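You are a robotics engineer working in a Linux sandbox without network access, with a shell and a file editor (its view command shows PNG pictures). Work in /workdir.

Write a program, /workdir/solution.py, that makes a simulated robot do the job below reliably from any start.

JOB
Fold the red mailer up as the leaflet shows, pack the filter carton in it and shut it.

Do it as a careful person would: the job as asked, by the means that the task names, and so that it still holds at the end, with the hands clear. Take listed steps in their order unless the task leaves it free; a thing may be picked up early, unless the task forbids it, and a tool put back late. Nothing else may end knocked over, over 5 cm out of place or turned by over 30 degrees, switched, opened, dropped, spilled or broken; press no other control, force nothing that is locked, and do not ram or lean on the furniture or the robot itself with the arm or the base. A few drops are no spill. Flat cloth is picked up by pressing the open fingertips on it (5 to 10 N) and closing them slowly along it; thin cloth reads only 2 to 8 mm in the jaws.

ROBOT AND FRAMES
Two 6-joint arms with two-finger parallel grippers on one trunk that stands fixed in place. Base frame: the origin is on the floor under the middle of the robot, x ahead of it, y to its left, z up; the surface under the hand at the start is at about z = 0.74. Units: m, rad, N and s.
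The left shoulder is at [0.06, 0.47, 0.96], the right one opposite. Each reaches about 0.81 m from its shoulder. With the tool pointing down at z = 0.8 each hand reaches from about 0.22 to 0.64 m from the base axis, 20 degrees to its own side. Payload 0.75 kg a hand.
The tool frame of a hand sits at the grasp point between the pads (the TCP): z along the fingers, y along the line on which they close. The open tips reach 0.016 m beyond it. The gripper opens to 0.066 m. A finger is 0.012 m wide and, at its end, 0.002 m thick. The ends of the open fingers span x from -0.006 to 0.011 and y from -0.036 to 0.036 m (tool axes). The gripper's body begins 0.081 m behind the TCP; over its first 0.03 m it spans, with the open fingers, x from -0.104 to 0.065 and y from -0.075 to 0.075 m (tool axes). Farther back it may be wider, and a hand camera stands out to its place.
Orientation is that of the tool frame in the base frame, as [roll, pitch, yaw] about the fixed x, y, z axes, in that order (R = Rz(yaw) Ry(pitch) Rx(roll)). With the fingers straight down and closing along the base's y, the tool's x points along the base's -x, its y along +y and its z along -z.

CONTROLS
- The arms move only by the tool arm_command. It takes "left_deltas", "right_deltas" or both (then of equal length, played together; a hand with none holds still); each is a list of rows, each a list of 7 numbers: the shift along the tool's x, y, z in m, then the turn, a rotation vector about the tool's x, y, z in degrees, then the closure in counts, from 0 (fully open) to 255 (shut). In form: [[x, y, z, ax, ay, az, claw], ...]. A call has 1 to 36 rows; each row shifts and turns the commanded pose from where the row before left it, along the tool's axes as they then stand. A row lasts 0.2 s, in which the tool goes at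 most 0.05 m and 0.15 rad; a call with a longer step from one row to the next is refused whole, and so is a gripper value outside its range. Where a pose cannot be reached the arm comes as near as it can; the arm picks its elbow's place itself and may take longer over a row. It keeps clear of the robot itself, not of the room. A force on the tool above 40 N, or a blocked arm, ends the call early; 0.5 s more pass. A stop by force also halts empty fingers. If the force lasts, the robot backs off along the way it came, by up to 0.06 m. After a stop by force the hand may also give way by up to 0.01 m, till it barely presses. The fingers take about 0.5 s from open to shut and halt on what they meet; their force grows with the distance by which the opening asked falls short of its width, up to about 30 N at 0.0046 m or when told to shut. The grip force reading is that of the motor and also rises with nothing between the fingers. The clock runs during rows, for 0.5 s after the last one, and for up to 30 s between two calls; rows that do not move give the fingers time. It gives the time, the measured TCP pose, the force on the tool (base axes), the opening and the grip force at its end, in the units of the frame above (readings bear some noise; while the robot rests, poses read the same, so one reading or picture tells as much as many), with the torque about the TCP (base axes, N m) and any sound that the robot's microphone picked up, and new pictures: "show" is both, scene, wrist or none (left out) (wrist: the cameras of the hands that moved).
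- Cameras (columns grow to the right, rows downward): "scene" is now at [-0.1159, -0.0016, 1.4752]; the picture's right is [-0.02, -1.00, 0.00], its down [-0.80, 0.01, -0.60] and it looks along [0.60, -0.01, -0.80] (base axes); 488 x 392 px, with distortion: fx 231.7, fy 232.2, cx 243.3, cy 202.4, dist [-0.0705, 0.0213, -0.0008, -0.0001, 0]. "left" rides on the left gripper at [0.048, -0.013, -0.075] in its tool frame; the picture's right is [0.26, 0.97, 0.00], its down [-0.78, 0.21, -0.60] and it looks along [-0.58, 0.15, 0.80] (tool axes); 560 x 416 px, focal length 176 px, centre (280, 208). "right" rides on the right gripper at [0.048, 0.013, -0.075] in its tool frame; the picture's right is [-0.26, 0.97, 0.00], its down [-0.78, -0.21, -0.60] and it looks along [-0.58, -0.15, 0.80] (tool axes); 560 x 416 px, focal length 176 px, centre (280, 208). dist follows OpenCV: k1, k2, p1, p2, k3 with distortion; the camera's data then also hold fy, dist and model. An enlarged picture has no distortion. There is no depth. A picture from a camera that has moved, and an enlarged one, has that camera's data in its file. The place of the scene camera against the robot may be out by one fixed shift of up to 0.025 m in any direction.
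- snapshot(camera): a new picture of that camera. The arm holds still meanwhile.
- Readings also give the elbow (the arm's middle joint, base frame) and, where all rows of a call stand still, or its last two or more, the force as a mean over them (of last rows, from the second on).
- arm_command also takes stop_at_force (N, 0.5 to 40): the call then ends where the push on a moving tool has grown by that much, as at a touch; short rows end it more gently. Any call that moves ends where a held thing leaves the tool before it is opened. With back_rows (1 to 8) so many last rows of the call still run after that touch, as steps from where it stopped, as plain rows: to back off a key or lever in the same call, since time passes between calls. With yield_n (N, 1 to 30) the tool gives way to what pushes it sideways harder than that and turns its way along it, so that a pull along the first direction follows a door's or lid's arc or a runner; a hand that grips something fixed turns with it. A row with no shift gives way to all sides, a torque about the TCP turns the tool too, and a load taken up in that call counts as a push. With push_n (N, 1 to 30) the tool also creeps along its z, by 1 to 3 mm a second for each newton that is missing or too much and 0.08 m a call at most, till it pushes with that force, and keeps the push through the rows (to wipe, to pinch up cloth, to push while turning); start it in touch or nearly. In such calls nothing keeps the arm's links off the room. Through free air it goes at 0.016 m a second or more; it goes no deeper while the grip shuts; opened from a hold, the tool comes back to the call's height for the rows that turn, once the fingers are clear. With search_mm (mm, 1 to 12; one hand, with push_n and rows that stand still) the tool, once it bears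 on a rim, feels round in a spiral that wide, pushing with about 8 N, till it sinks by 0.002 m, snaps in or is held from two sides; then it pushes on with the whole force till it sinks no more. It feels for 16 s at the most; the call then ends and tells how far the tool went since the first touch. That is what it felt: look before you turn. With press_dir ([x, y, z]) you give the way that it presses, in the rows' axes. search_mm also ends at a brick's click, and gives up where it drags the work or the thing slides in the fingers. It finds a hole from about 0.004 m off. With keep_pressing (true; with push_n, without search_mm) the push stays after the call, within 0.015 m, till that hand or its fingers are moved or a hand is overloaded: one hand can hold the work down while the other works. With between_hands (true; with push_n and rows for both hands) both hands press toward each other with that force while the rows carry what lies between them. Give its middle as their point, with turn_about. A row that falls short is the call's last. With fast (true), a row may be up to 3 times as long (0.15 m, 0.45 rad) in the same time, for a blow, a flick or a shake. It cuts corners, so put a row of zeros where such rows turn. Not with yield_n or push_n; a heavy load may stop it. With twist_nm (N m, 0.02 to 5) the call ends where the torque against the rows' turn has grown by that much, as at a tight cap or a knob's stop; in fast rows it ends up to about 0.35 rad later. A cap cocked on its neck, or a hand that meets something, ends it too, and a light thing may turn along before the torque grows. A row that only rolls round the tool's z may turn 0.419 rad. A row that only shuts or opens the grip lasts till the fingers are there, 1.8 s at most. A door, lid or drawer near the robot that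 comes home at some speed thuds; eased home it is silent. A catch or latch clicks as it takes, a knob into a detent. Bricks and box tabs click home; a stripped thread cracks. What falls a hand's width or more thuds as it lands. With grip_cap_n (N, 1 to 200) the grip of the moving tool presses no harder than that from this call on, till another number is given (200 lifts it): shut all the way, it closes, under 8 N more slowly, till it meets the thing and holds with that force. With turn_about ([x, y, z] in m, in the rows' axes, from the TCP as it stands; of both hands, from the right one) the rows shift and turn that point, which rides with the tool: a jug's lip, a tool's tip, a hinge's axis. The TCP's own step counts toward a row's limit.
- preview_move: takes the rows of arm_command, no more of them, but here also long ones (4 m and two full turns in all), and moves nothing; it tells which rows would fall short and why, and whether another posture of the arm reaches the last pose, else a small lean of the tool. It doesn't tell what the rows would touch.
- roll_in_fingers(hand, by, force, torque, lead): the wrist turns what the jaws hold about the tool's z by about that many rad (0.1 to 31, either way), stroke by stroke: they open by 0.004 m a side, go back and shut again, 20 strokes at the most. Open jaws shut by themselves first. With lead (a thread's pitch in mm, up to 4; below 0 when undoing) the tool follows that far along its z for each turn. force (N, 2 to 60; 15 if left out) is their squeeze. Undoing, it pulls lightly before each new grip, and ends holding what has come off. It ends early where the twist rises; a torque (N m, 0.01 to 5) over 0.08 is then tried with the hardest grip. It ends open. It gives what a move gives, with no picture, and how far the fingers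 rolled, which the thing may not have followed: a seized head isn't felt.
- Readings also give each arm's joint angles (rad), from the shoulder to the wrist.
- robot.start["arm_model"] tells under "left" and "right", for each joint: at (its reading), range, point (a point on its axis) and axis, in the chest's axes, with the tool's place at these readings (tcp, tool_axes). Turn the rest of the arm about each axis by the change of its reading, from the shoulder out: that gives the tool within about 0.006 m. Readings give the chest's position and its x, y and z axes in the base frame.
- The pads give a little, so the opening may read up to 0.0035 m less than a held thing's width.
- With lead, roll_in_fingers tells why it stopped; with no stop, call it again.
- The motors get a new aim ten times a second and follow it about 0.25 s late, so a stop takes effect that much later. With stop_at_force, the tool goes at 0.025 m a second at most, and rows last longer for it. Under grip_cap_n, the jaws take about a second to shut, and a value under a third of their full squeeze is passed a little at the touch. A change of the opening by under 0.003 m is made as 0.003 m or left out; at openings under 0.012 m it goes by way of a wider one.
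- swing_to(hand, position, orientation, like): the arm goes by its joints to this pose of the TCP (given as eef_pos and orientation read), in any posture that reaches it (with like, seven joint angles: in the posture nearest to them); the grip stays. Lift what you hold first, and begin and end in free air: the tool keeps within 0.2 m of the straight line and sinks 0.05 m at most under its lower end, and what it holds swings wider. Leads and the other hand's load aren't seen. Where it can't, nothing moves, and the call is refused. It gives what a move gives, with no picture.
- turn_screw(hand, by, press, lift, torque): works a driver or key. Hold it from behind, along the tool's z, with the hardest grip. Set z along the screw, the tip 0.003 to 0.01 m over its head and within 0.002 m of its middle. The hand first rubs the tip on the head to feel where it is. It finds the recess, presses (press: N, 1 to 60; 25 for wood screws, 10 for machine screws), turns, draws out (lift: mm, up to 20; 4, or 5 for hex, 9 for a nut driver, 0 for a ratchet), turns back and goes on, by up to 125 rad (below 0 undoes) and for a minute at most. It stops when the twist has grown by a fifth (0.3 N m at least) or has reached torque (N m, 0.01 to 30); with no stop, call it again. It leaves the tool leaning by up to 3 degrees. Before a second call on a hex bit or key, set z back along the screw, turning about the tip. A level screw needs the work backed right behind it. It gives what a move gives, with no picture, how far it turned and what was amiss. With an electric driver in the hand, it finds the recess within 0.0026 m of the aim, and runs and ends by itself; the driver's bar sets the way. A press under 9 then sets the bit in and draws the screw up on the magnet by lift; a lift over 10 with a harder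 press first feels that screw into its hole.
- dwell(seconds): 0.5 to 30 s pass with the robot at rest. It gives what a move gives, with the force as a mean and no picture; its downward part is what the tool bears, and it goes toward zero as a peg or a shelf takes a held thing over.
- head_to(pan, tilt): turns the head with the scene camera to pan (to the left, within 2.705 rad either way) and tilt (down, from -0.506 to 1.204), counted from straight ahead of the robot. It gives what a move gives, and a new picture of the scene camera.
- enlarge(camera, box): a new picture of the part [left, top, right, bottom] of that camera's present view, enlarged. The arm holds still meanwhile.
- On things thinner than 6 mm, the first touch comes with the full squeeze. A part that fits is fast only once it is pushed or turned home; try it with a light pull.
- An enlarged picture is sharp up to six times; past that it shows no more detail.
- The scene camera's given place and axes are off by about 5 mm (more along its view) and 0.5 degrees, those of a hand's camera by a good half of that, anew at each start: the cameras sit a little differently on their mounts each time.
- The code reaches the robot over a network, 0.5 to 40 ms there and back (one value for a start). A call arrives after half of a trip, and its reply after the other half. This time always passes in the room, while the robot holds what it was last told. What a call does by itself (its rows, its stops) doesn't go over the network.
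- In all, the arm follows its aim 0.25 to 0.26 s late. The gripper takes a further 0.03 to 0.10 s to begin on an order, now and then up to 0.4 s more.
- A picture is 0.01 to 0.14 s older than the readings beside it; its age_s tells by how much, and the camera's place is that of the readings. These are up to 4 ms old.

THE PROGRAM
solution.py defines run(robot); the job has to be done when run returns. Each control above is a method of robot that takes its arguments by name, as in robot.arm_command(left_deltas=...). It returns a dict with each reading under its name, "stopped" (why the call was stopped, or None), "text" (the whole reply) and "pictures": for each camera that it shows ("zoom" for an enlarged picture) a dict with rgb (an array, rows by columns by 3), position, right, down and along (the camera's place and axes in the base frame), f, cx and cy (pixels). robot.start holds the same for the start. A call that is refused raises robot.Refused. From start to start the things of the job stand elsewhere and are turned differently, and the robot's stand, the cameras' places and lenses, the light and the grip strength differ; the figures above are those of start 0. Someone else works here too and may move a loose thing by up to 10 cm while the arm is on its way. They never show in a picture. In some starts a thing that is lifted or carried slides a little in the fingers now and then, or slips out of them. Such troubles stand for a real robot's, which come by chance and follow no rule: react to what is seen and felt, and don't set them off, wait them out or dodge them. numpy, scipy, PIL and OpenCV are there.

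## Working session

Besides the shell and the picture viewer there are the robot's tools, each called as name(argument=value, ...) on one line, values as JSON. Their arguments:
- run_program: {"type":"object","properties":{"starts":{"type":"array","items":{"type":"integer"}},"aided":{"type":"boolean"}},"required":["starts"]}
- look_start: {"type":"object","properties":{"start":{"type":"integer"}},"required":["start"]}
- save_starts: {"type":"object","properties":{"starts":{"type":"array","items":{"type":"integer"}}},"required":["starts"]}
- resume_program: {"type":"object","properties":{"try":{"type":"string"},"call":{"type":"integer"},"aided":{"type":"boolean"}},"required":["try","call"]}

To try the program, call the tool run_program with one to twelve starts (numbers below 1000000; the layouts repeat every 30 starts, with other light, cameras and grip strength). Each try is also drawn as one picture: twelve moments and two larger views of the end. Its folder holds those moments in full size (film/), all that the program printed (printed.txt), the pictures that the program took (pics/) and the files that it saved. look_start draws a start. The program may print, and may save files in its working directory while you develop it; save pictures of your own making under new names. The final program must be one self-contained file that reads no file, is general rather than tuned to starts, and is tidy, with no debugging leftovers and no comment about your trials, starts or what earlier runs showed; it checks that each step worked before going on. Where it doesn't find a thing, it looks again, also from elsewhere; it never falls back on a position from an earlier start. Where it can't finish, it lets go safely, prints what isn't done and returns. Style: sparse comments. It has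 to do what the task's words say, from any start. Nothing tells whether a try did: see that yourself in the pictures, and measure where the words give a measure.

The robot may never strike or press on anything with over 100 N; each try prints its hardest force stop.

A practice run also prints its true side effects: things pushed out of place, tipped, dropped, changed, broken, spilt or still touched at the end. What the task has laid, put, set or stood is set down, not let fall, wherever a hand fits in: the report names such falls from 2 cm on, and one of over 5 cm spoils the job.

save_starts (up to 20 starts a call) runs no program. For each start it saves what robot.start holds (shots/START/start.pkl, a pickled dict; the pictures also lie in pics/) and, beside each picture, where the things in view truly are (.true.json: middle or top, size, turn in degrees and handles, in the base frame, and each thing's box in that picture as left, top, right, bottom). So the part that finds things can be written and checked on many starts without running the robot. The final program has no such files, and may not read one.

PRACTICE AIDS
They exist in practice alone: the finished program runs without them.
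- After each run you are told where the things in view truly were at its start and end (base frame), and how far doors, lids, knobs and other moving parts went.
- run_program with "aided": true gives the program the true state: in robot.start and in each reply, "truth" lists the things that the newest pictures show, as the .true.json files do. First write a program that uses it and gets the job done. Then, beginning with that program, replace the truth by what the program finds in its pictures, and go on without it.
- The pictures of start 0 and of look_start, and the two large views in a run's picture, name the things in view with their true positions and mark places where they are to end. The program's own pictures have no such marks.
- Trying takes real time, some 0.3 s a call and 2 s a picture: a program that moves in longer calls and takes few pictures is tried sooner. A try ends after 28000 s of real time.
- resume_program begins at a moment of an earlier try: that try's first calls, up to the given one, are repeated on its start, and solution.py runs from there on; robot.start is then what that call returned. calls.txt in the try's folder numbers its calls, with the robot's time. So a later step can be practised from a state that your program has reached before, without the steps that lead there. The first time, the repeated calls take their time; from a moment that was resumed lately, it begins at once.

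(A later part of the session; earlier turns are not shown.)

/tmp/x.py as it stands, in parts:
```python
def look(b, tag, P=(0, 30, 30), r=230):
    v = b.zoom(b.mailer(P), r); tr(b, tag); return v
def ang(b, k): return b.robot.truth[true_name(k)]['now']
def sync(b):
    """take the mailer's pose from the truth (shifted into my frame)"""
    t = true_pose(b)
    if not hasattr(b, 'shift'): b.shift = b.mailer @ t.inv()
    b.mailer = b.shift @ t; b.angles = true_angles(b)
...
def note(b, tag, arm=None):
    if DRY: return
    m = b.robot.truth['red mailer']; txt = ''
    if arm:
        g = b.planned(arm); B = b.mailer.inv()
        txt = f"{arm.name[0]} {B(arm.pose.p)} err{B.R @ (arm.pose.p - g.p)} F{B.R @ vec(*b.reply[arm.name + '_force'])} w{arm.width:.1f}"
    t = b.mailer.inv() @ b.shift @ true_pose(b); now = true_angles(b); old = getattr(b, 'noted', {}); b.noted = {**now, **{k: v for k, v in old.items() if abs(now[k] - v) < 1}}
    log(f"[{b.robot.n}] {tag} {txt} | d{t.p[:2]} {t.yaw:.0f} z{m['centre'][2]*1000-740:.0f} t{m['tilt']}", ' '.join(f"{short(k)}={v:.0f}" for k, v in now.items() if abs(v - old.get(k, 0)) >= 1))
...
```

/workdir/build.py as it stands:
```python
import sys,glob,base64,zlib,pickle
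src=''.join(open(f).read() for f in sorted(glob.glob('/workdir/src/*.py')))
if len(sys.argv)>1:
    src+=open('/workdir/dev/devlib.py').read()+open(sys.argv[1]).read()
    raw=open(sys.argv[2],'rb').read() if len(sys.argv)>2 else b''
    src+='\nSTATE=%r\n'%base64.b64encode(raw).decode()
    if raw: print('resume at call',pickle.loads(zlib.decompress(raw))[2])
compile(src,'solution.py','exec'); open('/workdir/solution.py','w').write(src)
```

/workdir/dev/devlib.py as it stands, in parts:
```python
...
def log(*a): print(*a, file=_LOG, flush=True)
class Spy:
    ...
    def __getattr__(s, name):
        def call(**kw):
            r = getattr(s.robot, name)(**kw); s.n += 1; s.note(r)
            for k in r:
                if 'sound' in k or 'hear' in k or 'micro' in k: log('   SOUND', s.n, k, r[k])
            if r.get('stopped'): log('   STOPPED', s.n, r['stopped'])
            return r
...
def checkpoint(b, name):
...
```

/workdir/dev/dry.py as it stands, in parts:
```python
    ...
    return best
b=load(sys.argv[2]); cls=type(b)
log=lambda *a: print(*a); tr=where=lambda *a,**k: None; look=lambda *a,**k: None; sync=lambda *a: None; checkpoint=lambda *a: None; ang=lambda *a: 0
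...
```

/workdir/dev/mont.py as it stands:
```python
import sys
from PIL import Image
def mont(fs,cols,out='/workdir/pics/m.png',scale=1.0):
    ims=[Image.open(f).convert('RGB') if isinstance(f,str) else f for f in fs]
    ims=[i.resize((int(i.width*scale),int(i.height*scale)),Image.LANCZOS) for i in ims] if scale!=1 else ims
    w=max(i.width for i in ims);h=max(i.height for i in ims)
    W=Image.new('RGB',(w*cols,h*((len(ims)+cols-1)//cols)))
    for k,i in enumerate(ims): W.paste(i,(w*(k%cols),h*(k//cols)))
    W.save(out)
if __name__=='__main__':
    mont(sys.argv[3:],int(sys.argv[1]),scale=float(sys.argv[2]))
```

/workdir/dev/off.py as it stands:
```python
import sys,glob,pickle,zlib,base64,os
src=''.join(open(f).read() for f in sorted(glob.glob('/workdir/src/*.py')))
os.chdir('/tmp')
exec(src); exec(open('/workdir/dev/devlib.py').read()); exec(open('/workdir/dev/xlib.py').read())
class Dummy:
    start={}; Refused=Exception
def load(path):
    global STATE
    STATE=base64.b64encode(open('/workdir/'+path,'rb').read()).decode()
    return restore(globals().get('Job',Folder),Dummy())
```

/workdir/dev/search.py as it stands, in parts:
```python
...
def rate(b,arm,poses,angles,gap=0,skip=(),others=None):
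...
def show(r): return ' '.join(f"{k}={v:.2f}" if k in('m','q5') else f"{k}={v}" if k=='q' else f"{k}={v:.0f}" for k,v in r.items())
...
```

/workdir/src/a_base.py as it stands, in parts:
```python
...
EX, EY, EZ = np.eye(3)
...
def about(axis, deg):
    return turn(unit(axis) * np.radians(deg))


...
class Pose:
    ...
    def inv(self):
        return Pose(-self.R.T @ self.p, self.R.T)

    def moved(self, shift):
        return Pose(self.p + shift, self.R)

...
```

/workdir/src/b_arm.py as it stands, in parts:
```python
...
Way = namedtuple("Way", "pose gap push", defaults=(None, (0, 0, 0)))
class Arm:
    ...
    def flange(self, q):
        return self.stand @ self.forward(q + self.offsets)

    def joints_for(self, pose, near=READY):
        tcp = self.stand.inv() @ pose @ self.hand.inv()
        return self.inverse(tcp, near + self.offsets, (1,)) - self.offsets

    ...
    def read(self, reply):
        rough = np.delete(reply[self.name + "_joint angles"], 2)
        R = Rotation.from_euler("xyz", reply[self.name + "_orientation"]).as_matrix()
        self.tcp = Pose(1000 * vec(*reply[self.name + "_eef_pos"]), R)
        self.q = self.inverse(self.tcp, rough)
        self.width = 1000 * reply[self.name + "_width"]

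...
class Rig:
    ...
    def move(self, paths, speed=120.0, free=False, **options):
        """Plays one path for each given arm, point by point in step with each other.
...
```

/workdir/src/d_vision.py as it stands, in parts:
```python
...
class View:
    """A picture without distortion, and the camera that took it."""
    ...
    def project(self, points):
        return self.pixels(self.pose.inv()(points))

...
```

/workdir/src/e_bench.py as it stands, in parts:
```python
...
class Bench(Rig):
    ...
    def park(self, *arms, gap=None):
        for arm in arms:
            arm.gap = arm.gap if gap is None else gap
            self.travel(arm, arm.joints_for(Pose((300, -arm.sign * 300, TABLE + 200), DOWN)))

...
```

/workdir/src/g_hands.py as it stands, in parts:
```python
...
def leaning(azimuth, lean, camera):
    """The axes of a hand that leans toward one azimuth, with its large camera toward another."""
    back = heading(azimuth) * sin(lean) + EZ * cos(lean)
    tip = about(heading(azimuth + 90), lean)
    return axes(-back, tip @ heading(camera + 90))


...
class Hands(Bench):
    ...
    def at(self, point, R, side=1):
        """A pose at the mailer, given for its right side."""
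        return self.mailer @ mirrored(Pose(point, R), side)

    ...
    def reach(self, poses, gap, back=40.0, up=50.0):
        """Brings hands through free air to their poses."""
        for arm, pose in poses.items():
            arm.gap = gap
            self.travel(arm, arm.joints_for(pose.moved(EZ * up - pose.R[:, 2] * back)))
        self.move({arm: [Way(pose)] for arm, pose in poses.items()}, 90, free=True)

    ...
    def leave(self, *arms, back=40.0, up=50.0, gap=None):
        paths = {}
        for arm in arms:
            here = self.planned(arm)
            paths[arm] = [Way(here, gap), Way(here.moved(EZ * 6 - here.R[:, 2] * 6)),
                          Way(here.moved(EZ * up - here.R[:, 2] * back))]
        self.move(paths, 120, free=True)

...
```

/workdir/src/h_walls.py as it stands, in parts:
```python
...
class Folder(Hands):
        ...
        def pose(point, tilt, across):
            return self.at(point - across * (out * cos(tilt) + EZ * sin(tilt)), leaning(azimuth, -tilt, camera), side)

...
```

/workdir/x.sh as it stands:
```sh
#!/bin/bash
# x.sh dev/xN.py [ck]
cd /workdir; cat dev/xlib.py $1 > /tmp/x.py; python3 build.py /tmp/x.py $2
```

resume_program(try="031_start19", call=213, aided=true)

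```text
start 19: the program ran to its end; ended at 561 s after 21 calls; force stops 0; side effects: parcel left side is still touched; parcel left inner is still touched; picture: runs/038_start19/film.png
truly, at the start (base frame, m): red mailer middle [0.371, -0.014, 0.741], turned -3.0 degrees; filter carton middle [0.377, -0.326, 0.754], turned 134.0 degrees; red mailer inside top [0.372, -0.01, 0.743], turned -3.0 degrees; red mailer back wall middle [0.375, 0.065, 0.741], turned to -0.0 degrees (shut 90.0, open 0.0); red mailer lid middle [0.379, 0.141, 0.741], turned to -0.0 degrees (shut 90.0, open 0.0); red mailer left back ear middle [0.268, 0.068, 0.741], turned to 0.0 degrees (shut 90.0, open 0.0); red mailer left lid wing middle [0.283, 0.146, 0.741], turned to 0.0 degrees (shut 90.0, open 0.0); red mailer left outer wall middle [0.257, -0.008, 0.741], turned to -0.0 degrees (shut 90.0, open 0.0); red mailer right back ear middle [0.482, 0.058, 0.741], turned to 0.0 degrees (shut 90.0, open 0.0); red mailer right lid wing middle [0.475, 0.137, 0.741], turned to 0.0 degrees (shut 90.0, open 0.0); red mailer tuck flap middle [0.383, 0.213, 0.741], turned to -0.0 degrees (shut 90.0, open 0.0); red mailer left wall top middle [0.227, -0.006, 0.741], turned to -0.0 degrees (shut 90.0, open 0.0); red mailer right outer wall middle [0.486, -0.019, 0.741], turned to -0.0 degrees (shut 90.0, open 0.0); red mailer front wall middle [0.368, -0.091, 0.741], turned to 0.0 degrees (shut 90.0, open 0.0); red mailer left inner wall middle [0.198, -0.005, 0.741], turned to -0.0 degrees (shut 90.0, open 0.0); red mailer left front ear middle [0.26, -0.085, 0.741], turned to -0.0 degrees (shut 90.0, open 0.0)
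truly, at the end (base frame, m): red mailer middle [0.411, -0.021, 0.743], turned -87.0 degrees; filter carton middle [0.377, -0.326, 0.754], turned 134.0 degrees; red mailer inside top [0.415, -0.021, 0.744], turned -87.0 degrees; red mailer left front ear middle [0.375, 0.062, 0.77], turned to 89.3 degrees (shut 90.0, open 0.0); red mailer left inner wall middle [0.406, 0.055, 0.773], turned to 82.3 degrees (shut 90.0, open 0.0); red mailer left outer wall middle [0.406, 0.068, 0.77], turned to 88.7 degrees (shut 90.0, open 0.0); red mailer left wall top middle [0.406, 0.064, 0.797], turned to 83.8 degrees (shut 90.0, open 0.0); red mailer left back ear middle [0.438, 0.066, 0.771], turned to 89.2 degrees (shut 90.0, open 0.0); red mailer front wall middle [0.358, -0.024, 0.769], turned to 85.9 degrees (shut 90.0, open 0.0); red mailer left lid wing middle [0.466, 0.077, 0.847], turned to 4.4 degrees (shut 90.0, open 0.0); red mailer back wall middle [0.465, -0.018, 0.769], turned to 83.2 degrees (shut 90.0, open 0.0); red mailer lid middle [0.473, -0.018, 0.845], turned to 1.1 degrees (shut 90.0, open 0.0); red mailer right front ear middle [0.385, -0.109, 0.768], turned to 86.5 degrees (shut 90.0, open 0.0); red mailer right back ear middle [0.448, -0.105, 0.769], turned to 86.9 degrees (shut 90.0, open 0.0); red mailer tuck flap middle [0.475, -0.019, 0.917], turned to 14.6 degrees (shut 90.0, open 0.0); red mailer right outer wall middle [0.417, -0.136, 0.742], turned to 0.9 degrees (shut 90.0, open 0.0)
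truly, parts that move: red mailer back wall turns from 90 (shut) to 0 (open) degrees: -0 at the start, -0 to 84.2 on the way, 83.2 at the end; red mailer lid turns from 90 (shut) to 0 (open) degrees: -0 at the start, -0 to 1.5 on the way, 1.1 at the end; red mailer left back ear turns from 90 (shut) to 0 (open) degrees: 0 at the start, 0 to 95.8 on the way, 89.2 at the end; red mailer left lid wing turns from 90 (shut) to 0 (open) degrees: 0 at the start, 0 to 4.4 on the way, 4.4 at the end; red mailer left outer wall turns from 90 (shut) to 0 (open) degrees: -0 at the start, -0 to 90.4 on the way, 88.7 at the end; red mailer right back ear turns from 90 (shut) to 0 (open) degrees: 0 at the start, 0 to 87.1 on the way, 86.9 at the end; red mailer right lid wing turns from 90 (shut) to 0 (open) degrees: 0 at the start, 0 to 0.4 on the way, 0.4 at the end; red mailer tuck flap turns from 90 (shut) to 0 (open) degrees: -0 at the start, -0 to 14.6 on the way, 14.6 at the end
```

```bash
cd /workdir && cat $(ls -d runs/* | tail -1)/log.txt | tail -24 | cut -c1-230
```

```text
[216] gripped r [ 46.7 -53.9  31.3] err[-3.3  0.3  0.1] F[-0.4  0.5  1.6] w2.2 | d[-1.   0.1] -0 z2 t0 front=86
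[217] lifted r [ 52.4 -52.7  34.9] err[ 0.1  1.5 -1.9] F[-4.2  4.9 -2.9] w1.7 | d[3.  0.8] 1 z8 t4 back=83 Router=3
[220] under l [-195.8  -16.3    7. ] err[ 0.2  0.7 -0. ] F[-2.1 -1.9  2.6] w0.0 | d[ 4.  -0.2] -0 z9 t4 
[221] down l [-192.8  -16.8   27.1] err[-1.2  0.2 -2.8] F[-2.2 -1.  -3.4] w0.0 | d[3.  0.8] -0 z2 t0 front=87 Louter=11 Ltop=7 Linner=6 Router=1
[222] roll (88, 12, 10, 18, 0, 39, 1) l [-77.9 -17.4 100.7] err[ 0.1 -0.4  2.2] F[-4.7 -2.8  1.7] w0.0 | d[3.  0.8] -0 z3 t1 front=88 back=82 Lfear=88 Lbear=86 Louter=74 Ltop=30 Linner=14
[223] roll (90, 25, 12, 18, 30, 38, 2) l [-78.2 -17.6  89.3] err[ 0.6 -0.6  1.6] F[0.1 0.3 4.2] w30.0 | d[3.  0.8] -0 z1 t0 front=87 Lfear=89 Lbear=89 Louter=89 Ltop=24 Linner=11
[224] roll (90, 40, 12, 18, 50, 37, 3) l [-77.8 -18.5  77.8] err[ 2.3 -1.5  1.4] F[1.  1.1 5. ] w50.1 | d[3.  0.8] -0 z1 t0 Louter=90 Ltop=34 Linner=16
[225] roll (90, 60, 12, 18, 58, 37, 3) l [-73.3 -18.7  64. ] err[ 2.3 -1.7  1.5] F[-3.3 -2.8  3.7] w58.2 | d[3.  0.8] -0 z1 t0 Ltop=53 Linner=17
[226] roll (90, 80, 12, 18, 58, 37, 3) l [-71.1 -18.8  47.7] err[ 1.1 -1.8  0. ] F[-4.4 -2.   2.9] w58.2 | d[3.  0.8] -0 z1 t0 Louter=88 Ltop=78
[227] roll (90, 100, 12, 18, 52, 37, 3) l [-69.2 -18.2  35.8] err[ 2.  -1.2  2.3] F[-1.2 -1.4  5.2] w52.4 | d[3.  0.8] -0 z1 t0 Lbear=96 Louter=89 Ltop=82 Linner=30
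[228] roll (90, 115, 15, 16, 44, 37, 3) l [-74.6 -17.7  23.7] err[-1.1 -0.7  0.3] F[-2.8 -4.4  3.3] w44.5 | d[3.  0.8] -0 z1 t0 Lbear=89 Louter=88 Ltop=86 Linner=52
== checkpoint over at call 228, t=551.9
[229] let go l [-74.7 -17.5  23.1] err[-1.2 -0.5 -0.3] F[-3.4 -2.8  3.2] w44.5 | d[3.  0.8] -0 z1 t0 
[231] roll (90, 115, 30, 12, 36, 37, 2) l [-76.4 -17.2  20.5] err[ 0.3 -0.2  1.7] F[-3.8 -3.   3.3] w36.7 | d[-2.9  1.2] -1 z1 t0 back=83 Ltop=89 Linner=54
[232] roll (90, 100, 55, 7, 28, 37, 2) l [-78.3 -16.7  20. ] err[-0.5  0.3  1.1] F[-3.4 -2.8  2.9] w28.0 | d[-1.9  2.1] -0 z1 t0 Linner=63
[233] roll (90, 95, 68, 3, 22, 37, 1) l [-79.4 -16.4  19.6] err[0.1 0.6 1.1] F[-6.  -3.4  2.2] w20.4 | d[0.2 3. ] -0 z1 t0 Linner=74
[234] roll (90, 90, 80, 0, 15, 37) l [-78.3 -16.2  21.8] err[2.1 0.8 3.5] F[-5.7 -3.7  2.2] w17.9 | d[2.2 3.9] -0 z3 t1 front=86 Ltop=84 Linner=82
== checkpoint rolled at call 234, t=561.3
done: calls 234 real 60
```

```bash
cd /workdir; cp dev/x3.py dev/x_liftroll.py; cat > dev/x3.py <<'E'
def experiment(b):
    L, R = b.left, b.right
    y=-17
    def home(z, x=84): return b.at((x, y, z), leaning(0, 0, -90), -1)
    b.move({L: [Way(home(18), 0), Way(home(18), 0)]}, 30, grip_cap_n=12); b.note('pinched 12', L); log(b.reply['text'][:300])
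    b.move({L: [Way(home(18), 0), Way(home(18), 0)]}, 30, grip_cap_n=200); b.note('pinched 30', L)
    b.move({L: [Way(home(17), 0, -EZ * 15)]}, 20); b.note('down', L)
    b.move({L: [Way(home(17), 0)]}, 20)
    b.move({L: [Way(home(17), 16), Way(home(17))]}, 30); b.note('eased', L)
    b.move({L: [Way(home(17), 30), Way(home(17))]}, 30); b.note('eased', L)
    if ang(b, ('inner', -1)) > 84:
        b.leave(L, back=70, up=0); b.park(L); look(b, 'done', r=150); sync(b); checkpoint(b, 'left')
E
./x.sh dev/x3.py runs/038_start19/ck_rolled.pkl
```

```text
resume at call 234
```

resume_program(try="038_start19", call=234, aided=true)

```text
start 19: the program ran to its end; ended at 578 s after 10 calls; force stops 0; side effects: none; picture: runs/039_start19/film.png
truly, at the start (base frame, m): red mailer middle [0.371, -0.014, 0.741], turned -3.0 degrees; filter carton middle [0.377, -0.326, 0.754], turned 134.0 degrees; red mailer inside top [0.372, -0.01, 0.743], turned -3.0 degrees; red mailer back wall middle [0.375, 0.065, 0.741], turned to -0.0 degrees (shut 90.0, open 0.0); red mailer lid middle [0.379, 0.141, 0.741], turned to -0.0 degrees (shut 90.0, open 0.0); red mailer left back ear middle [0.268, 0.068, 0.741], turned to 0.0 degrees (shut 90.0, open 0.0); red mailer left lid wing middle [0.283, 0.146, 0.741], turned to 0.0 degrees (shut 90.0, open 0.0); red mailer left outer wall middle [0.257, -0.008, 0.741], turned to -0.0 degrees (shut 90.0, open 0.0); red mailer right back ear middle [0.482, 0.058, 0.741], turned to 0.0 degrees (shut 90.0, open 0.0); red mailer right lid wing middle [0.475, 0.137, 0.741], turned to 0.0 degrees (shut 90.0, open 0.0); red mailer tuck flap middle [0.383, 0.213, 0.741], turned to -0.0 degrees (shut 90.0, open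 0.0); red mailer left wall top middle [0.227, -0.006, 0.741], turned to -0.0 degrees (shut 90.0, open 0.0); red mailer right outer wall middle [0.486, -0.019, 0.741], turned to -0.0 degrees (shut 90.0, open 0.0); red mailer front wall middle [0.368, -0.091, 0.741], turned to 0.0 degrees (shut 90.0, open 0.0); red mailer left inner wall middle [0.198, -0.005, 0.741], turned to -0.0 degrees (shut 90.0, open 0.0); red mailer left front ear middle [0.26, -0.085, 0.741], turned to -0.0 degrees (shut 90.0, open 0.0)
truly, at the end (base frame, m): red mailer middle [0.409, -0.019, 0.741], turned -87.0 degrees; filter carton middle [0.377, -0.326, 0.754], turned 134.0 degrees; red mailer inside top [0.413, -0.019, 0.743], turned -87.0 degrees; hair towel middle [0.376, 0.426, 0.763], its own corners [[0.356, 0.417, 0.745], [0.482, 0.329, 0.748], [0.467, 0.51, 0.745], [0.265, 0.562, 0.745]], 33% lying open; red mailer right inner wall middle [0.419, -0.192, 0.748], turned to 12.4 degrees (shut 90.0, open 0.0); red mailer right wall top middle [0.417, -0.164, 0.742], turned to 0.2 degrees (shut 90.0, open 0.0); red mailer right lid wing middle [0.477, -0.112, 0.845], turned to 0.4 degrees (shut 90.0, open 0.0); red mailer right front ear middle [0.383, -0.107, 0.768], turned to 86.4 degrees (shut 90.0, open 0.0); red mailer right outer wall middle [0.416, -0.134, 0.742], turned to 0.8 degrees (shut 90.0, open 0.0); red mailer right back ear middle [0.446, -0.103, 0.769], turned to 86.8 degrees (shut 90.0, open 0.0); red mailer left lid wing middle [0.466, 0.08, 0.845], turned to 4.4 degrees (shut 90.0, open 0.0); red mailer left wall top middle [0.405, 0.066, 0.796], turned to 70.0 degrees (shut 90.0, open 0.0); red mailer left front ear middle [0.374, 0.064, 0.768], turned to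 89.4 degrees (shut 90.0, open 0.0); red mailer left outer wall middle [0.405, 0.069, 0.768], turned to 89.7 degrees (shut 90.0, open 0.0); red mailer left inner wall middle [0.405, 0.062, 0.771], turned to 108.3 degrees (shut 90.0, open 0.0); red mailer tuck flap middle [0.474, -0.016, 0.916], turned to 14.6 degrees (shut 90.0, open 0.0)
truly, parts that move: red mailer back wall turns from 90 (shut) to 0 (open) degrees: -0 at the start, -0 to 84.2 on the way, 83.1 at the end; red mailer lid turns from 90 (shut) to 0 (open) degrees: -0 at the start, -0 to 1.5 on the way, 1.1 at the end; red mailer left back ear turns from 90 (shut) to 0 (open) degrees: 0 at the start, 0 to 95.8 on the way, 89.4 at the end; red mailer left lid wing turns from 90 (shut) to 0 (open) degrees: 0 at the start, 0 to 4.4 on the way, 4.4 at the end; red mailer left outer wall turns from 90 (shut) to 0 (open) degrees: -0 at the start, -0 to 90.4 on the way, 89.7 at the end; red mailer right back ear turns from 90 (shut) to 0 (open) degrees: 0 at the start, 0 to 87.1 on the way, 86.8 at the end; red mailer right lid wing turns from 90 (shut) to 0 (open) degrees: 0 at the start, 0 to 0.4 on the way, 0.4 at the end; red mailer tuck flap turns from 90 (shut) to 0 (open) degrees: -0 at the start, -0 to 14.6 on the way, 14.6 at the end
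```

```bash
cd /workdir && cat $(ls -d runs/* | tail -1)/log.txt | tail -24 | cut -c1-330
```

```text
[235] pinched 12 l [-82.9 -17.7  20.3] err[ 1.1 -0.7  2.3] F[ 6.2  3.9 -1.2] w17.9 | d[-2.9  2.2] -0 z2 t0 
time_s: 562.5
left_eef_pos: [0.3795, 0.0594, 0.7745]
left_orientation: [3.135, -0.037, 0.008]
left_force: [4.2, -6.0, -1.2]
left_wrist_torque: [-0.2, 0.05, -0.03]
left_width: 0.0179
left_gripper_force: 13.5
left_joint angles: [0.92, 0.798, 0.0, 1.306, -0.031, 1.009, -2.197]
left_elbow: [0.215, 0.265
[236] pinched 30 l [-83.9 -16.8  21.3] err[0.1 0.2 3.3] F[ 5.2  2.3 -1.3] w8.4 | d[1.2 2.9] -0 z2 t0 Louter=90 Ltop=70 Linner=110
[237] down l [-84.  -16.9  20.2] err[0.  0.1 3.2] F[-0.2  0.1 23.3] w8.4 | d[0.1 2. ] -0 z2 t0 
[239] eased l [-86.  -18.3  14.4] err[-2.  -1.3 -2.6] F[-2.2 -2.3  1. ] w16.2 | d[0.1 2. ] -0 z1 t0 Linner=108
[240] eased l [-86.  -18.3  14.2] err[-2.  -1.3 -2.8] F[-1.9 -1.7  2.3] w30.2 | d[0.1 2. ] -0 z1 t0 
[244] done | box [409. -19. 741.] -87.0 0  front=86? back=83? lid=1? tuck=15 Lfear=89 Lbear=89? Louter=90 Ltop=70 Linner=108 Lwing=4 Rfear=86 Rbear=87 Rinner=12
== checkpoint left at call 244, t=578.1
done: calls 244 real 15
```

```bash
cd /workdir && ls runs/039_start19/pics; tail -12 runs/039_start19/calls.txt; cat runs/039_start19/printed.txt | head; grep -il "click" -r runs/*/printed.txt runs/*/calls.txt runs/*/log.txt; python3 dev/mont.py 1 2 runs/039_start19/pics/*zoom.png
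```

```text
294_zoom.json
294_zoom.png
233 560.0 s arm_command
234 561.3 s arm_command
235 562.5 s arm_command
236 563.4 s arm_command
237 564.1 s arm_command
238 564.9 s arm_command
239 566.0 s arm_command
240 567.2 s arm_command
241 568.9 s arm_command
242 576.7 s arm_command
243 578.1 s arm_command
244 578.2 s enlarge
```

View /workdir/pics/m.png

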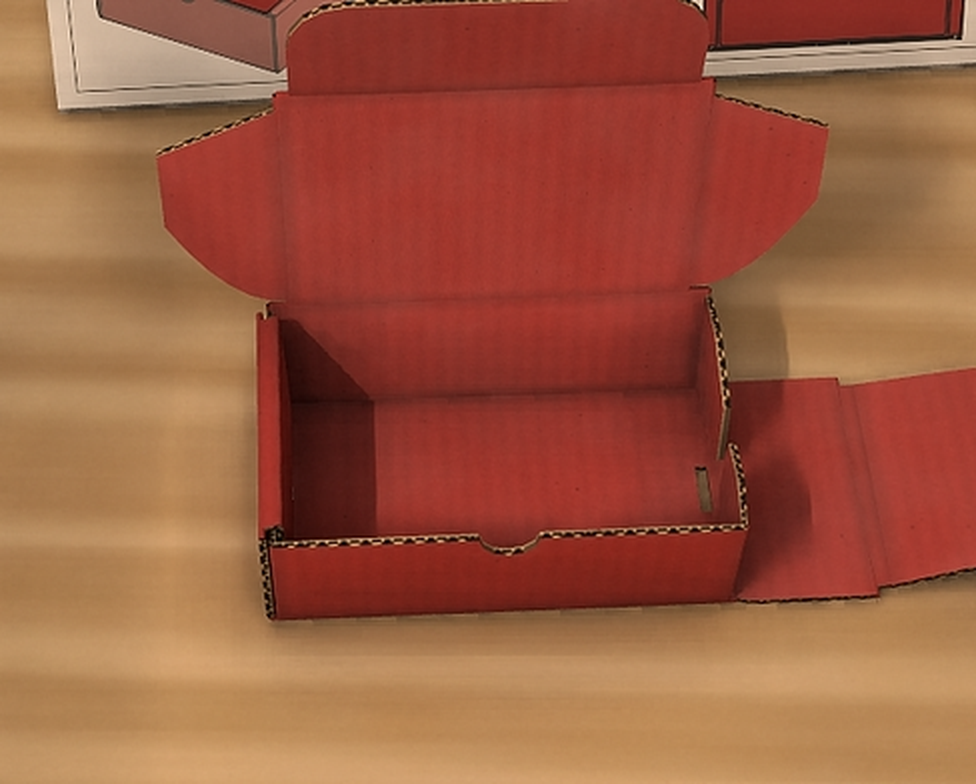

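```bash
cd /workdir && python3 - <<'E'
s=open('dev/devlib.py').read()
s=s.replace('''                if 'sound' in k or 'hear' in k or 'micro' in k: log('   SOUND', s.n, k, r[k])
''','''                if not k.startswith(('left_', 'right_', 'chest', 'head', 'time_s', 'text', 'pictures', 'truth', 'stopped')): log('   KEY', s.n, k, str(r[k])[:200])
            for line in r.get('text', '').splitlines():
                if any(w in line.lower() for w in ('click', 'sound', 'thud', 'heard')): log('   SOUND', s.n, line[:200])
''')
open('dev/devlib.py','w').write(s)
E
cat > dev/x3.py <<'E'
def experiment(b):
    L, R = b.left, b.right
    Q = leaning(0, 20, -145)
    P = b.at((83, -10, 59), Q, -1)
    b.reach({L: P.moved(EZ * 8)}, 0)
    for f in (0, 5, 10, 15, 20, 26):
        b.move({L: [Way(P, 0, -EZ * f)]}, 20); b.note('press %d' % f, L)
    b.leave(L); b.note('left')
    b.robot.snapshot(camera='left')
    b.park(L); look(b, 'done', r=150); sync(b); checkpoint(b, 'left')
E
python3 dev/dry.py dev/x3.py runs/039_start19/ck_left.pkl q 2>&1 | cut -c1-200 | tail -22; ./x.sh dev/x3.py runs/039_start19/ck_left.pkl
```

```text
Traceback (most recent call last):
  File "/workdir/dev/dry.py", line 38, in <module>
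    experiment(b)
    ~~~~~~~~~~^^^
  File "<string>", line 9, in experiment
  File "<string>", line 18, in call
AttributeError: 'Dummy' object has no attribute 'snapshot'
resume at call 244
```

resume_program(try="039_start19", call=244, aided=true)

```text
start 19: the program ran to its end; ended at 595 s after 12 calls; force stops 0; side effects: none; picture: runs/040_start19/film.png
truly, at the start (base frame, m): red mailer middle [0.371, -0.014, 0.741], turned -3.0 degrees; filter carton middle [0.377, -0.326, 0.754], turned 134.0 degrees; red mailer inside top [0.372, -0.01, 0.743], turned -3.0 degrees; red mailer back wall middle [0.375, 0.065, 0.741], turned to -0.0 degrees (shut 90.0, open 0.0); red mailer lid middle [0.379, 0.141, 0.741], turned to -0.0 degrees (shut 90.0, open 0.0); red mailer left back ear middle [0.268, 0.068, 0.741], turned to 0.0 degrees (shut 90.0, open 0.0); red mailer left lid wing middle [0.283, 0.146, 0.741], turned to 0.0 degrees (shut 90.0, open 0.0); red mailer left outer wall middle [0.257, -0.008, 0.741], turned to -0.0 degrees (shut 90.0, open 0.0); red mailer right back ear middle [0.482, 0.058, 0.741], turned to 0.0 degrees (shut 90.0, open 0.0); red mailer right lid wing middle [0.475, 0.137, 0.741], turned to 0.0 degrees (shut 90.0, open 0.0); red mailer tuck flap middle [0.383, 0.213, 0.741], turned to -0.0 degrees (shut 90.0, open 0.0); red mailer left wall top middle [0.227, -0.006, 0.741], turned to -0.0 degrees (shut 90.0, open 0.0); red mailer right outer wall middle [0.486, -0.019, 0.741], turned to -0.0 degrees (shut 90.0, open 0.0); red mailer front wall middle [0.368, -0.091, 0.741], turned to 0.0 degrees (shut 90.0, open 0.0); red mailer left inner wall middle [0.198, -0.005, 0.741], turned to -0.0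 degrees (shut 90.0, open 0.0); red mailer left front ear middle [0.26, -0.085, 0.741], turned to -0.0 degrees (shut 90.0, open 0.0)
truly, at the end (base frame, m): red mailer middle [0.408, -0.016, 0.741], turned -87.0 degrees; filter carton middle [0.377, -0.326, 0.754], turned 134.0 degrees; red mailer inside top [0.412, -0.016, 0.743], turned -87.0 degrees; hair towel middle [0.376, 0.426, 0.763], its own corners [[0.356, 0.417, 0.745], [0.482, 0.329, 0.748], [0.467, 0.51, 0.745], [0.265, 0.562, 0.745]], 33% lying open; red mailer right inner wall middle [0.418, -0.189, 0.747], turned to 12.4 degrees (shut 90.0, open 0.0); red mailer right wall top middle [0.416, -0.16, 0.742], turned to 0.2 degrees (shut 90.0, open 0.0); red mailer right lid wing middle [0.476, -0.108, 0.845], turned to 0.4 degrees (shut 90.0, open 0.0); red mailer right front ear middle [0.382, -0.104, 0.768], turned to 86.4 degrees (shut 90.0, open 0.0); red mailer right outer wall middle [0.415, -0.131, 0.742], turned to 0.2 degrees (shut 90.0, open 0.0); red mailer left lid wing middle [0.464, 0.084, 0.845], turned to 4.4 degrees (shut 90.0, open 0.0); red mailer right back ear middle [0.445, -0.1, 0.769], turned to 86.8 degrees (shut 90.0, open 0.0); red mailer left wall top middle [0.403, 0.069, 0.796], turned to 70.2 degrees (shut 90.0, open 0.0); red mailer left front ear middle [0.372, 0.067, 0.768], turned to 89.4 degrees (shut 90.0, open 0.0); red mailer left outer wall middle [0.403, 0.072, 0.768], turned to 89.7 degrees (shut 90.0, open 0.0); red mailer left inner wall middle [0.403, 0.065, 0.771], turned to 107.7 degrees (shut 90.0, open 0.0); red mailer left back ear middle [0.435, 0.071, 0.769], turned to 89.4 degrees (shut 90.0, open 0.0)
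truly, parts that move: red mailer back wall turns from 90 (shut) to 0 (open) degrees: -0 at the start, -0 to 83.2 on the way, 83.1 at the end; red mailer lid turns from 90 (shut) to 0 (open) degrees: -0 at the start, -0 to 1.1 on the way, 1 at the end; red mailer left back ear turns from 90 (shut) to 0 (open) degrees: 0 at the start, 0 to 89.5 on the way, 89.4 at the end; red mailer left lid wing turns from 90 (shut) to 0 (open) degrees: 0 at the start, 0 to 4.4 on the way, 4.4 at the end; red mailer left outer wall turns from 90 (shut) to 0 (open) degrees: -0 at the start, -0 to 90 on the way, 89.7 at the end; red mailer right back ear turns from 90 (shut) to 0 (open) degrees: 0 at the start, 0 to 86.9 on the way, 86.8 at the end; red mailer right lid wing turns from 90 (shut) to 0 (open) degrees: 0 at the start, 0 to 0.4 on the way, 0.4 at the end; red mailer tuck flap turns from 90 (shut) to 0 (open) degrees: -0 at the start, -0 to 14.6 on the way, 14.6 at the end
```

```bash
cd /workdir && cat $(ls -d runs/* | tail -1)/log.txt | tail -24 | cut -c1-330
```

```text
   KEY 245 left joints allow a turn about the tool's z of [1.571, -4.538]
   KEY 246 left joints allow a turn about the tool's z of [1.396, -4.538]
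   KEY 247 left joints allow a turn about the tool's z of [1.396, -4.538]
[247] press 0 l [-81.7 -10.2  59.6] err[ 1.3 -0.2  0.6] F[0.3 0.7 2.5] w0.0 | d[0. 0.] -0 z1 t0 
   KEY 248 left joints allow a turn about the tool's z of [1.396, -4.538]
[248] press 5 l [-81.3 -10.4  58.8] err[ 1.7 -0.4 -0.2] F[-1.4  1.3 13.7] w0.0 | d[0. 0.] -0 z1 t0 
   KEY 249 left joints allow a turn about the tool's z of [1.396, -4.538]
[249] press 10 l [-81.7 -10.4  58.8] err[ 1.3 -0.4 -0.2] F[-0.4  0.6 14.6] w0.0 | d[0. 0.] -0 z2 t0 
   KEY 250 left joints allow a turn about the tool's z of [1.396, -4.538]
[250] press 15 l [-82.  -10.4  58.6] err[ 1.  -0.4 -0.4] F[ 3.7  4.  18.2] w0.0 | d[0. 0.] -0 z2 t1 
   KEY 251 left joints allow a turn about the tool's z of [1.396, -4.538]
[251] press 20 l [-83.3 -10.5  58.6] err[-0.3 -0.5 -0.4] F[ 2.6  3.8 22.2] w0.0 | d[0. 0.] -0 z4 t2 Linner=107
   KEY 252 left joints allow a turn about the tool's z of [1.396, -4.538]
[252] press 26 l [-83.6 -10.6  58.4] err[-0.6 -0.6 -0.6] F[ 4.   3.3 26.1] w0.0 | d[0. 0.] -0 z4 t2 
   KEY 253 left joints allow a turn about the tool's z of [1.571, -4.538]
[253] left  | d[-3.  -0.8] -0 z1 t0 
   KEY 254 taken 
   KEY 255 left joints allow a turn about the tool's z of [3.665, -2.443]
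   KEY 256 4.99 times; it has an f, cx and cy of its own 
[256] done | box [408. -16. 741.] -87.0 0  front=86? back=83? tuck=15? Lfear=89 Lbear=89 Louter=90 Ltop=70 Linner=108 Lwing=4 Rfear=86 Rbear=87 Rinner=12
== checkpoint left at call 256, t=594.9
done: calls 256 real 18
```

```bash
cd /workdir && sed -i "s/if not k.startswith(('left_', 'right_', /if not k.startswith(('left_', 'right_', 'left joints', 'right joints', 'taken', /; s/'truth', 'stopped')): log('   KEY'/'truth', 'stopped')) and 'times' not in k: log('   KEY'/" dev/devlib.py && cat > dev/x3.py <<'E'
def experiment(b):
    L, R = b.left, b.right
    y=-17
    def home(z, x=84): return b.at((x, y, z), leaning(0, 0, -90), -1)
    for g in (11.9, 8.8, 5.5):
        b.move({L: [Way(home(18), g), Way(home(18), g), Way(home(18), g)]}, 30, grip_cap_n=200); b.note('gap %.1f' % g, L); log(b.reply['left_gripper_force'], ang(b, ('outer', -1)), ang(b, ('top', -1)), ang(b, ('inner', -1)))
    for g in (12, 16, 24):
        b.move({L: [Way(home(18), g), Way(home(18), g), Way(home(18), g)]}, 30); b.note('gap %.1f' % g, L); log(b.reply['left_gripper_force'], ang(b, ('outer', -1)), ang(b, ('top', -1)), ang(b, ('inner', -1)))
    b.move({L: [Way(home(45, 75), 40)]}, 30); b.note('up', L)
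    b.robot.snapshot(camera='left')
E
./x.sh dev/x3.py runs/038_start19/ck_rolled.pkl
```

```text
resume at call 234
```

resume_program(try="038_start19", call=234, aided=true)

```text
start 19: the program ran to its end; ended at 572 s after 9 calls; force stops 0; side effects: none; picture: runs/041_start19/film.png
truly, at the start (base frame, m): red mailer middle [0.371, -0.014, 0.741], turned -3.0 degrees; filter carton middle [0.377, -0.326, 0.754], turned 134.0 degrees; red mailer inside top [0.372, -0.01, 0.743], turned -3.0 degrees; red mailer back wall middle [0.375, 0.065, 0.741], turned to -0.0 degrees (shut 90.0, open 0.0); red mailer lid middle [0.379, 0.141, 0.741], turned to -0.0 degrees (shut 90.0, open 0.0); red mailer left back ear middle [0.268, 0.068, 0.741], turned to 0.0 degrees (shut 90.0, open 0.0); red mailer left lid wing middle [0.283, 0.146, 0.741], turned to 0.0 degrees (shut 90.0, open 0.0); red mailer left outer wall middle [0.257, -0.008, 0.741], turned to -0.0 degrees (shut 90.0, open 0.0); red mailer right back ear middle [0.482, 0.058, 0.741], turned to 0.0 degrees (shut 90.0, open 0.0); red mailer right lid wing middle [0.475, 0.137, 0.741], turned to 0.0 degrees (shut 90.0, open 0.0); red mailer tuck flap middle [0.383, 0.213, 0.741], turned to -0.0 degrees (shut 90.0, open 0.0); red mailer left wall top middle [0.227, -0.006, 0.741], turned to -0.0 degrees (shut 90.0, open 0.0); red mailer right outer wall middle [0.486, -0.019, 0.741], turned to -0.0 degrees (shut 90.0, open 0.0); red mailer front wall middle [0.368, -0.091, 0.741], turned to 0.0 degrees (shut 90.0, open 0.0); red mailer left inner wall middle [0.198, -0.005, 0.741], turned to -0.0 degrees (shut 90.0, open 0.0); red mailer left front ear middle [0.26, -0.085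, 0.741], turned to -0.0 degrees (shut 90.0, open 0.0)
truly, at the end (base frame, m): red mailer middle [0.41, -0.018, 0.741], turned -87.0 degrees; filter carton middle [0.377, -0.326, 0.754], turned 134.0 degrees; red mailer inside top [0.414, -0.018, 0.743], turned -87.0 degrees; red mailer left wall top middle [0.406, 0.067, 0.796], turned to 70.0 degrees (shut 90.0, open 0.0); red mailer left inner wall middle [0.407, 0.063, 0.771], turned to 108.2 degrees (shut 90.0, open 0.0); red mailer left outer wall middle [0.406, 0.07, 0.768], turned to 89.7 degrees (shut 90.0, open 0.0); red mailer left back ear middle [0.439, 0.068, 0.769], turned to 89.4 degrees (shut 90.0, open 0.0); red mailer front wall middle [0.357, -0.021, 0.768], turned to 85.8 degrees (shut 90.0, open 0.0); red mailer left lid wing middle [0.468, 0.08, 0.845], turned to 4.4 degrees (shut 90.0, open 0.0); red mailer back wall middle [0.465, -0.016, 0.768], turned to 83.0 degrees (shut 90.0, open 0.0); red mailer lid middle [0.473, -0.015, 0.844], turned to 1.0 degrees (shut 90.0, open 0.0); red mailer right front ear middle [0.383, -0.106, 0.768], turned to 86.4 degrees (shut 90.0, open 0.0); red mailer tuck flap middle [0.475, -0.015, 0.916], turned to 14.6 degrees (shut 90.0, open 0.0); red mailer right back ear middle [0.447, -0.103, 0.769], turned to 86.7 degrees (shut 90.0, open 0.0); red mailer right lid wing middle [0.478, -0.111, 0.845], turned to 0.4 degrees (shut 90.0, open 0.0); red mailer right outer wall middle [0.416, -0.133, 0.742], turned to 0.7 degrees (shut 90.0, open 0.0)
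truly, parts that move: red mailer back wall turns from 90 (shut) to 0 (open) degrees: -0 at the start, -0 to 83.2 on the way, 83 at the end; red mailer lid turns from 90 (shut) to 0 (open) degrees: -0 at the start, -0 to 1.1 on the way, 1 at the end; red mailer left back ear turns from 90 (shut) to 0 (open) degrees: 0 at the start, 0 to 89.5 on the way, 89.4 at the end; red mailer left lid wing turns from 90 (shut) to 0 (open) degrees: 0 at the start, 0 to 4.4 on the way, 4.4 at the end; red mailer left outer wall turns from 90 (shut) to 0 (open) degrees: -0 at the start, -0 to 89.9 on the way, 89.7 at the end; red mailer right back ear turns from 90 (shut) to 0 (open) degrees: 0 at the start, 0 to 86.9 on the way, 86.7 at the end; red mailer right lid wing turns from 90 (shut) to 0 (open) degrees: 0 at the start, 0 to 0.4 on the way, 0.4 at the end; red mailer tuck flap turns from 90 (shut) to 0 (open) degrees: -0 at the start, -0 to 14.6 on the way, 14.6 at the end
```

```bash
cd /workdir && cat $(ls -d runs/* | tail -1)/log.txt | tail -24 | cut -c1-330
```

```text
   STOPPED 235 stopped in row 4 (left hand): the held thing left the tool; the commanded pose is now the measured one
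[236] gap 11.9 l [-85.3 -16.5  20.6] err[-1.3  0.5  2.6] F[-0.  -1.1 -1.7] w11.8 | d[-1.9  2.1] -1 z2 t0 Louter=90 Ltop=71 Linner=106
0.9 89.6 70.7 105.8
[237] gap 8.8 l [-84.1 -15.3  20.5] err[-0.1  1.7  2.5] F[ 3.8  3.  -0.5] w9.0 | d[0.2 4. ] -0 z2 t0 Linner=110
4.4 89.9 70.0 110.1
[238] gap 5.5 l [-84.8 -15.6  20.5] err[-0.8  1.4  2.5] F[ 1.4  0.2 -0.6] w8.4 | d[0.2 3. ] -0 z2 t0 
20.7 89.9 70.2 109.8
[239] gap 12.0 l [-83.9 -14.7  20.6] err[0.1 2.3 2.6] F[ 4.3  2.7 -1. ] w12.3 | d[-0.8  3. ] -0 z1 t0 Linner=108
0.0 89.7 70.0 108.2
[240] gap 16.0 l [-84.2 -15.   20.8] err[-0.2  2.   2.8] F[ 0.5 -0.6 -1.2] w16.5 | d[-0.8  3. ] -0 z1 t0 
0.0 89.7 70.0 108.2
[241] gap 24.0 l [-84.8 -15.5  21. ] err[-0.8  1.5  3. ] F[-2.1 -1.5 -1.4] w24.4 | d[-0.8  3. ] -0 z1 t0 
0.1 89.7 70.0 108.2
[242] up l [-76.5 -16.5  41.3] err[-1.5  0.5 -3.7] F[ 0.1  1.6 -2.5] w40.3 | d[-0.8  3. ] -0 z1 t0 
done: calls 243 real 12
```

```bash
cd /workdir && cat > dev/x3.py <<'E'
def experiment(b):
    L, R = b.left, b.right
    def close(arm, target, r):
        reply = b.robot.snapshot(camera=arm.name)
        v = View(reply['pictures'][arm.name], arm.flange(arm.q) @ arm.lens)
        u, w = v.project(b.mailer(target)); log(u, w, np.linalg.norm(v.pose.p - b.mailer(target)))
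        z = b.robot.enlarge(camera=arm.name, box=[int(u - r * 1.3), int(w - r), int(u + r * 1.3), int(w + r)])['pictures']['zoom']
        z = View(z, v.pose)
        return z
    R.gap = 66
    P = b.at((10, -12, 62), leaning(0, 45, -90) @ about(EZ, 90))
    for cam in (180, 0):
        P = b.at((0, -12, 70), leaning(0, 40, cam))
        log(cam, R.joints_for(P))
    P = b.at((0, -20, 72), leaning(0, 40, 0))
    b.reach({R: P}, 66)
    z = close(R, (-81, 0, 4), 36)
    im = np.clip(z.rgb * 1.8, 0, 255).astype(np.uint8)
    cv2.imwrite('tab.png', im[..., ::-1])
    b.park(R)
    P = b.at((70, -10, 80), leaning(0, 15, -90))
    b.reach({R: P}, 66)
    z = close(R, (82, 0, 3), 36)
    xs = np.arange(70, 95, 0.05); ys = np.arange(-18, 18, 0.05)
    grid = np.stack([*np.meshgrid(xs, ys), np.full((len(ys), len(xs)), 2.7)], -1)
    uv = z.project(b.mailer(grid)).astype(np.float32)
    im = np.clip(cv2.remap(z.rgb, uv[..., 0], uv[..., 1], 1) * 1.6, 0, 255).astype(np.uint8)
    for x in range(70, 95, 2): cv2.line(im, ((x - 70) * 20, 0), ((x - 70) * 20, 30 if x % 10 == 0 else 12), (255, 255, 255))
    cv2.imwrite('slot.png', im[..., ::-1])
E
./x.sh dev/x3.py runs/040_start19/ck_left.pkl; sed -i 's/^b=load(sys.argv\[2\]); cls=type(b)/b=load(sys.argv[2]); cls=type(b)/' dev/dry.py; cat > /tmp/s1.py <<'E'
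exec(open('/workdir/dev/search.py').read())
b=load('runs/040_start19/ck_left.pkl'); L,R=b.left,b.right
for P in (b.at((0, -20, 72), leaning(0, 40, 0)),b.at((0, -30, 72), leaning(0, 40, -90)),b.at((70, -10, 80), leaning(0, 15, -90))):
    print(show(rate(b,R,[P],b.angles,66)), b.mailer.inv()((R.flange(R.joints_for(P))@R.lens).p))
E
python3 /tmp/s1.py
```

```text
resume at call 256
body=7 fing=15 z=77 x=999 m=0.58 q5=0.64 hh=99 q=[0.9 0.6 1.5] [ 21.   -7.6 174.3]
body=31 fing=14 z=98 x=375 m=-0.03 q5=0.62 hh=99 q=[0.9 0.6 3.1] [ 68.6  19.6 134.4]
body=10 fing=28 z=152 x=999 m=0.45 q5=0.91 hh=99 q=[ 0.2  0.9 -2.6] [105.8  39.6 165.5]
```

resume_program(try="040_start19", call=256, aided=true)

```text
start 19: the program ran to its end; ended at 611 s after 9 calls; force stops 0; side effects: none; picture: runs/042_start19/film.png
truly, at the start (base frame, m): red mailer middle [0.371, -0.014, 0.741], turned -3.0 degrees; filter carton middle [0.377, -0.326, 0.754], turned 134.0 degrees; red mailer inside top [0.372, -0.01, 0.743], turned -3.0 degrees; red mailer back wall middle [0.375, 0.065, 0.741], turned to -0.0 degrees (shut 90.0, open 0.0); red mailer lid middle [0.379, 0.141, 0.741], turned to -0.0 degrees (shut 90.0, open 0.0); red mailer left back ear middle [0.268, 0.068, 0.741], turned to 0.0 degrees (shut 90.0, open 0.0); red mailer left lid wing middle [0.283, 0.146, 0.741], turned to 0.0 degrees (shut 90.0, open 0.0); red mailer left outer wall middle [0.257, -0.008, 0.741], turned to -0.0 degrees (shut 90.0, open 0.0); red mailer right back ear middle [0.482, 0.058, 0.741], turned to 0.0 degrees (shut 90.0, open 0.0); red mailer right lid wing middle [0.475, 0.137, 0.741], turned to 0.0 degrees (shut 90.0, open 0.0); red mailer tuck flap middle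 [0.383, 0.213, 0.741], turned to -0.0 degrees (shut 90.0, open 0.0); red mailer left wall top middle [0.227, -0.006, 0.741], turned to -0.0 degrees (shut 90.0, open 0.0); red mailer right outer wall middle [0.486, -0.019, 0.741], turned to -0.0 degrees (shut 90.0, open 0.0); red mailer front wall middle [0.368, -0.091, 0.741], turned to 0.0 degrees (shut 90.0, open 0.0); red mailer left inner wall middle [0.198, -0.005, 0.741], turned to -0.0 degrees (shut 90.0, open 0.0); red mailer left front ear middle [0.26, -0.085, 0.741], turned to -0.0 degrees (shut 90.0, open 0.0)
truly, at the end (base frame, m): red mailer middle [0.408, -0.016, 0.741], turned -87.0 degrees; filter carton middle [0.377, -0.326, 0.754], turned 134.0 degrees; red mailer inside top [0.412, -0.016, 0.743], turned -87.0 degrees; red mailer right front ear middle [0.382, -0.104, 0.768], turned to 86.4 degrees (shut 90.0, open 0.0); red mailer right lid wing middle [0.476, -0.108, 0.845], turned to 0.4 degrees (shut 90.0, open 0.0); red mailer right back ear middle [0.445, -0.1, 0.769], turned to 86.8 degrees (shut 90.0, open 0.0); red mailer right outer wall middle [0.415, -0.131, 0.742], turned to 0.2 degrees (shut 90.0, open 0.0); red mailer lid middle [0.471, -0.012, 0.844], turned to 1.0 degrees (shut 90.0, open 0.0); red mailer front wall middle [0.355, -0.019, 0.768], turned to 85.7 degrees (shut 90.0, open 0.0); red mailer right wall top middle [0.416, -0.16, 0.742], turned to 0.2 degrees (shut 90.0, open 0.0); red mailer back wall middle [0.463, -0.013, 0.768], turned to 83.1 degrees (shut 90.0, open 0.0); red mailer tuck flap middle [0.472, -0.012, 0.916], turned to 14.6 degrees (shut 90.0, open 0.0); red mailer right inner wall middle [0.418, -0.189, 0.747], turned to 12.4 degrees (shut 90.0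, open 0.0); red mailer left wall top middle [0.403, 0.069, 0.796], turned to 70.2 degrees (shut 90.0, open 0.0); red mailer left inner wall middle [0.403, 0.065, 0.771], turned to 107.7 degrees (shut 90.0, open 0.0); red mailer left front ear middle [0.372, 0.067, 0.768], turned to 89.4 degrees (shut 90.0, open 0.0)
truly, parts that move: red mailer back wall turns from 90 (shut) to 0 (open) degrees: -0 at the start, -0 to 83.1 on the way, 83.1 at the end; red mailer lid turns from 90 (shut) to 0 (open) degrees: -0 at the start, -0 to 1.1 on the way, 1 at the end; red mailer left back ear turns from 90 (shut) to 0 (open) degrees: 0 at the start, 0 to 89.5 on the way, 89.4 at the end; red mailer left lid wing turns from 90 (shut) to 0 (open) degrees: 0 at the start, 0 to 4.4 on the way, 4.4 at the end; red mailer left outer wall turns from 90 (shut) to 0 (open) degrees: -0 at the start, -0 to 90 on the way, 89.7 at the end; red mailer right back ear turns from 90 (shut) to 0 (open) degrees: 0 at the start, 0 to 86.8 on the way, 86.8 at the end; red mailer right lid wing turns from 90 (shut) to 0 (open) degrees: 0 at the start, 0 to 0.4 on the way, 0.4 at the end; red mailer tuck flap turns from 90 (shut) to 0 (open) degrees: -0 at the start, -0 to 14.6 on the way, 14.6 at the end
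```

```bash
cd /workdir && D=$(ls -d runs/* | tail -1); cat $D/log.txt | tail -24 | cut -c1-330; python3 dev/mont.py 2 1 $D/tab.png $D/slot.png
```

```text
180 [ 0.8  0.7  1.6  0.9  0.7 -1.6]
0 [0.7 0.7 1.6 0.9 0.7 1.5]
294.40128218816994 111.76086802331749 198.8499687339547
312.3918751029617 124.69339573715514 169.5143497922074
done: calls 265 real 19
```

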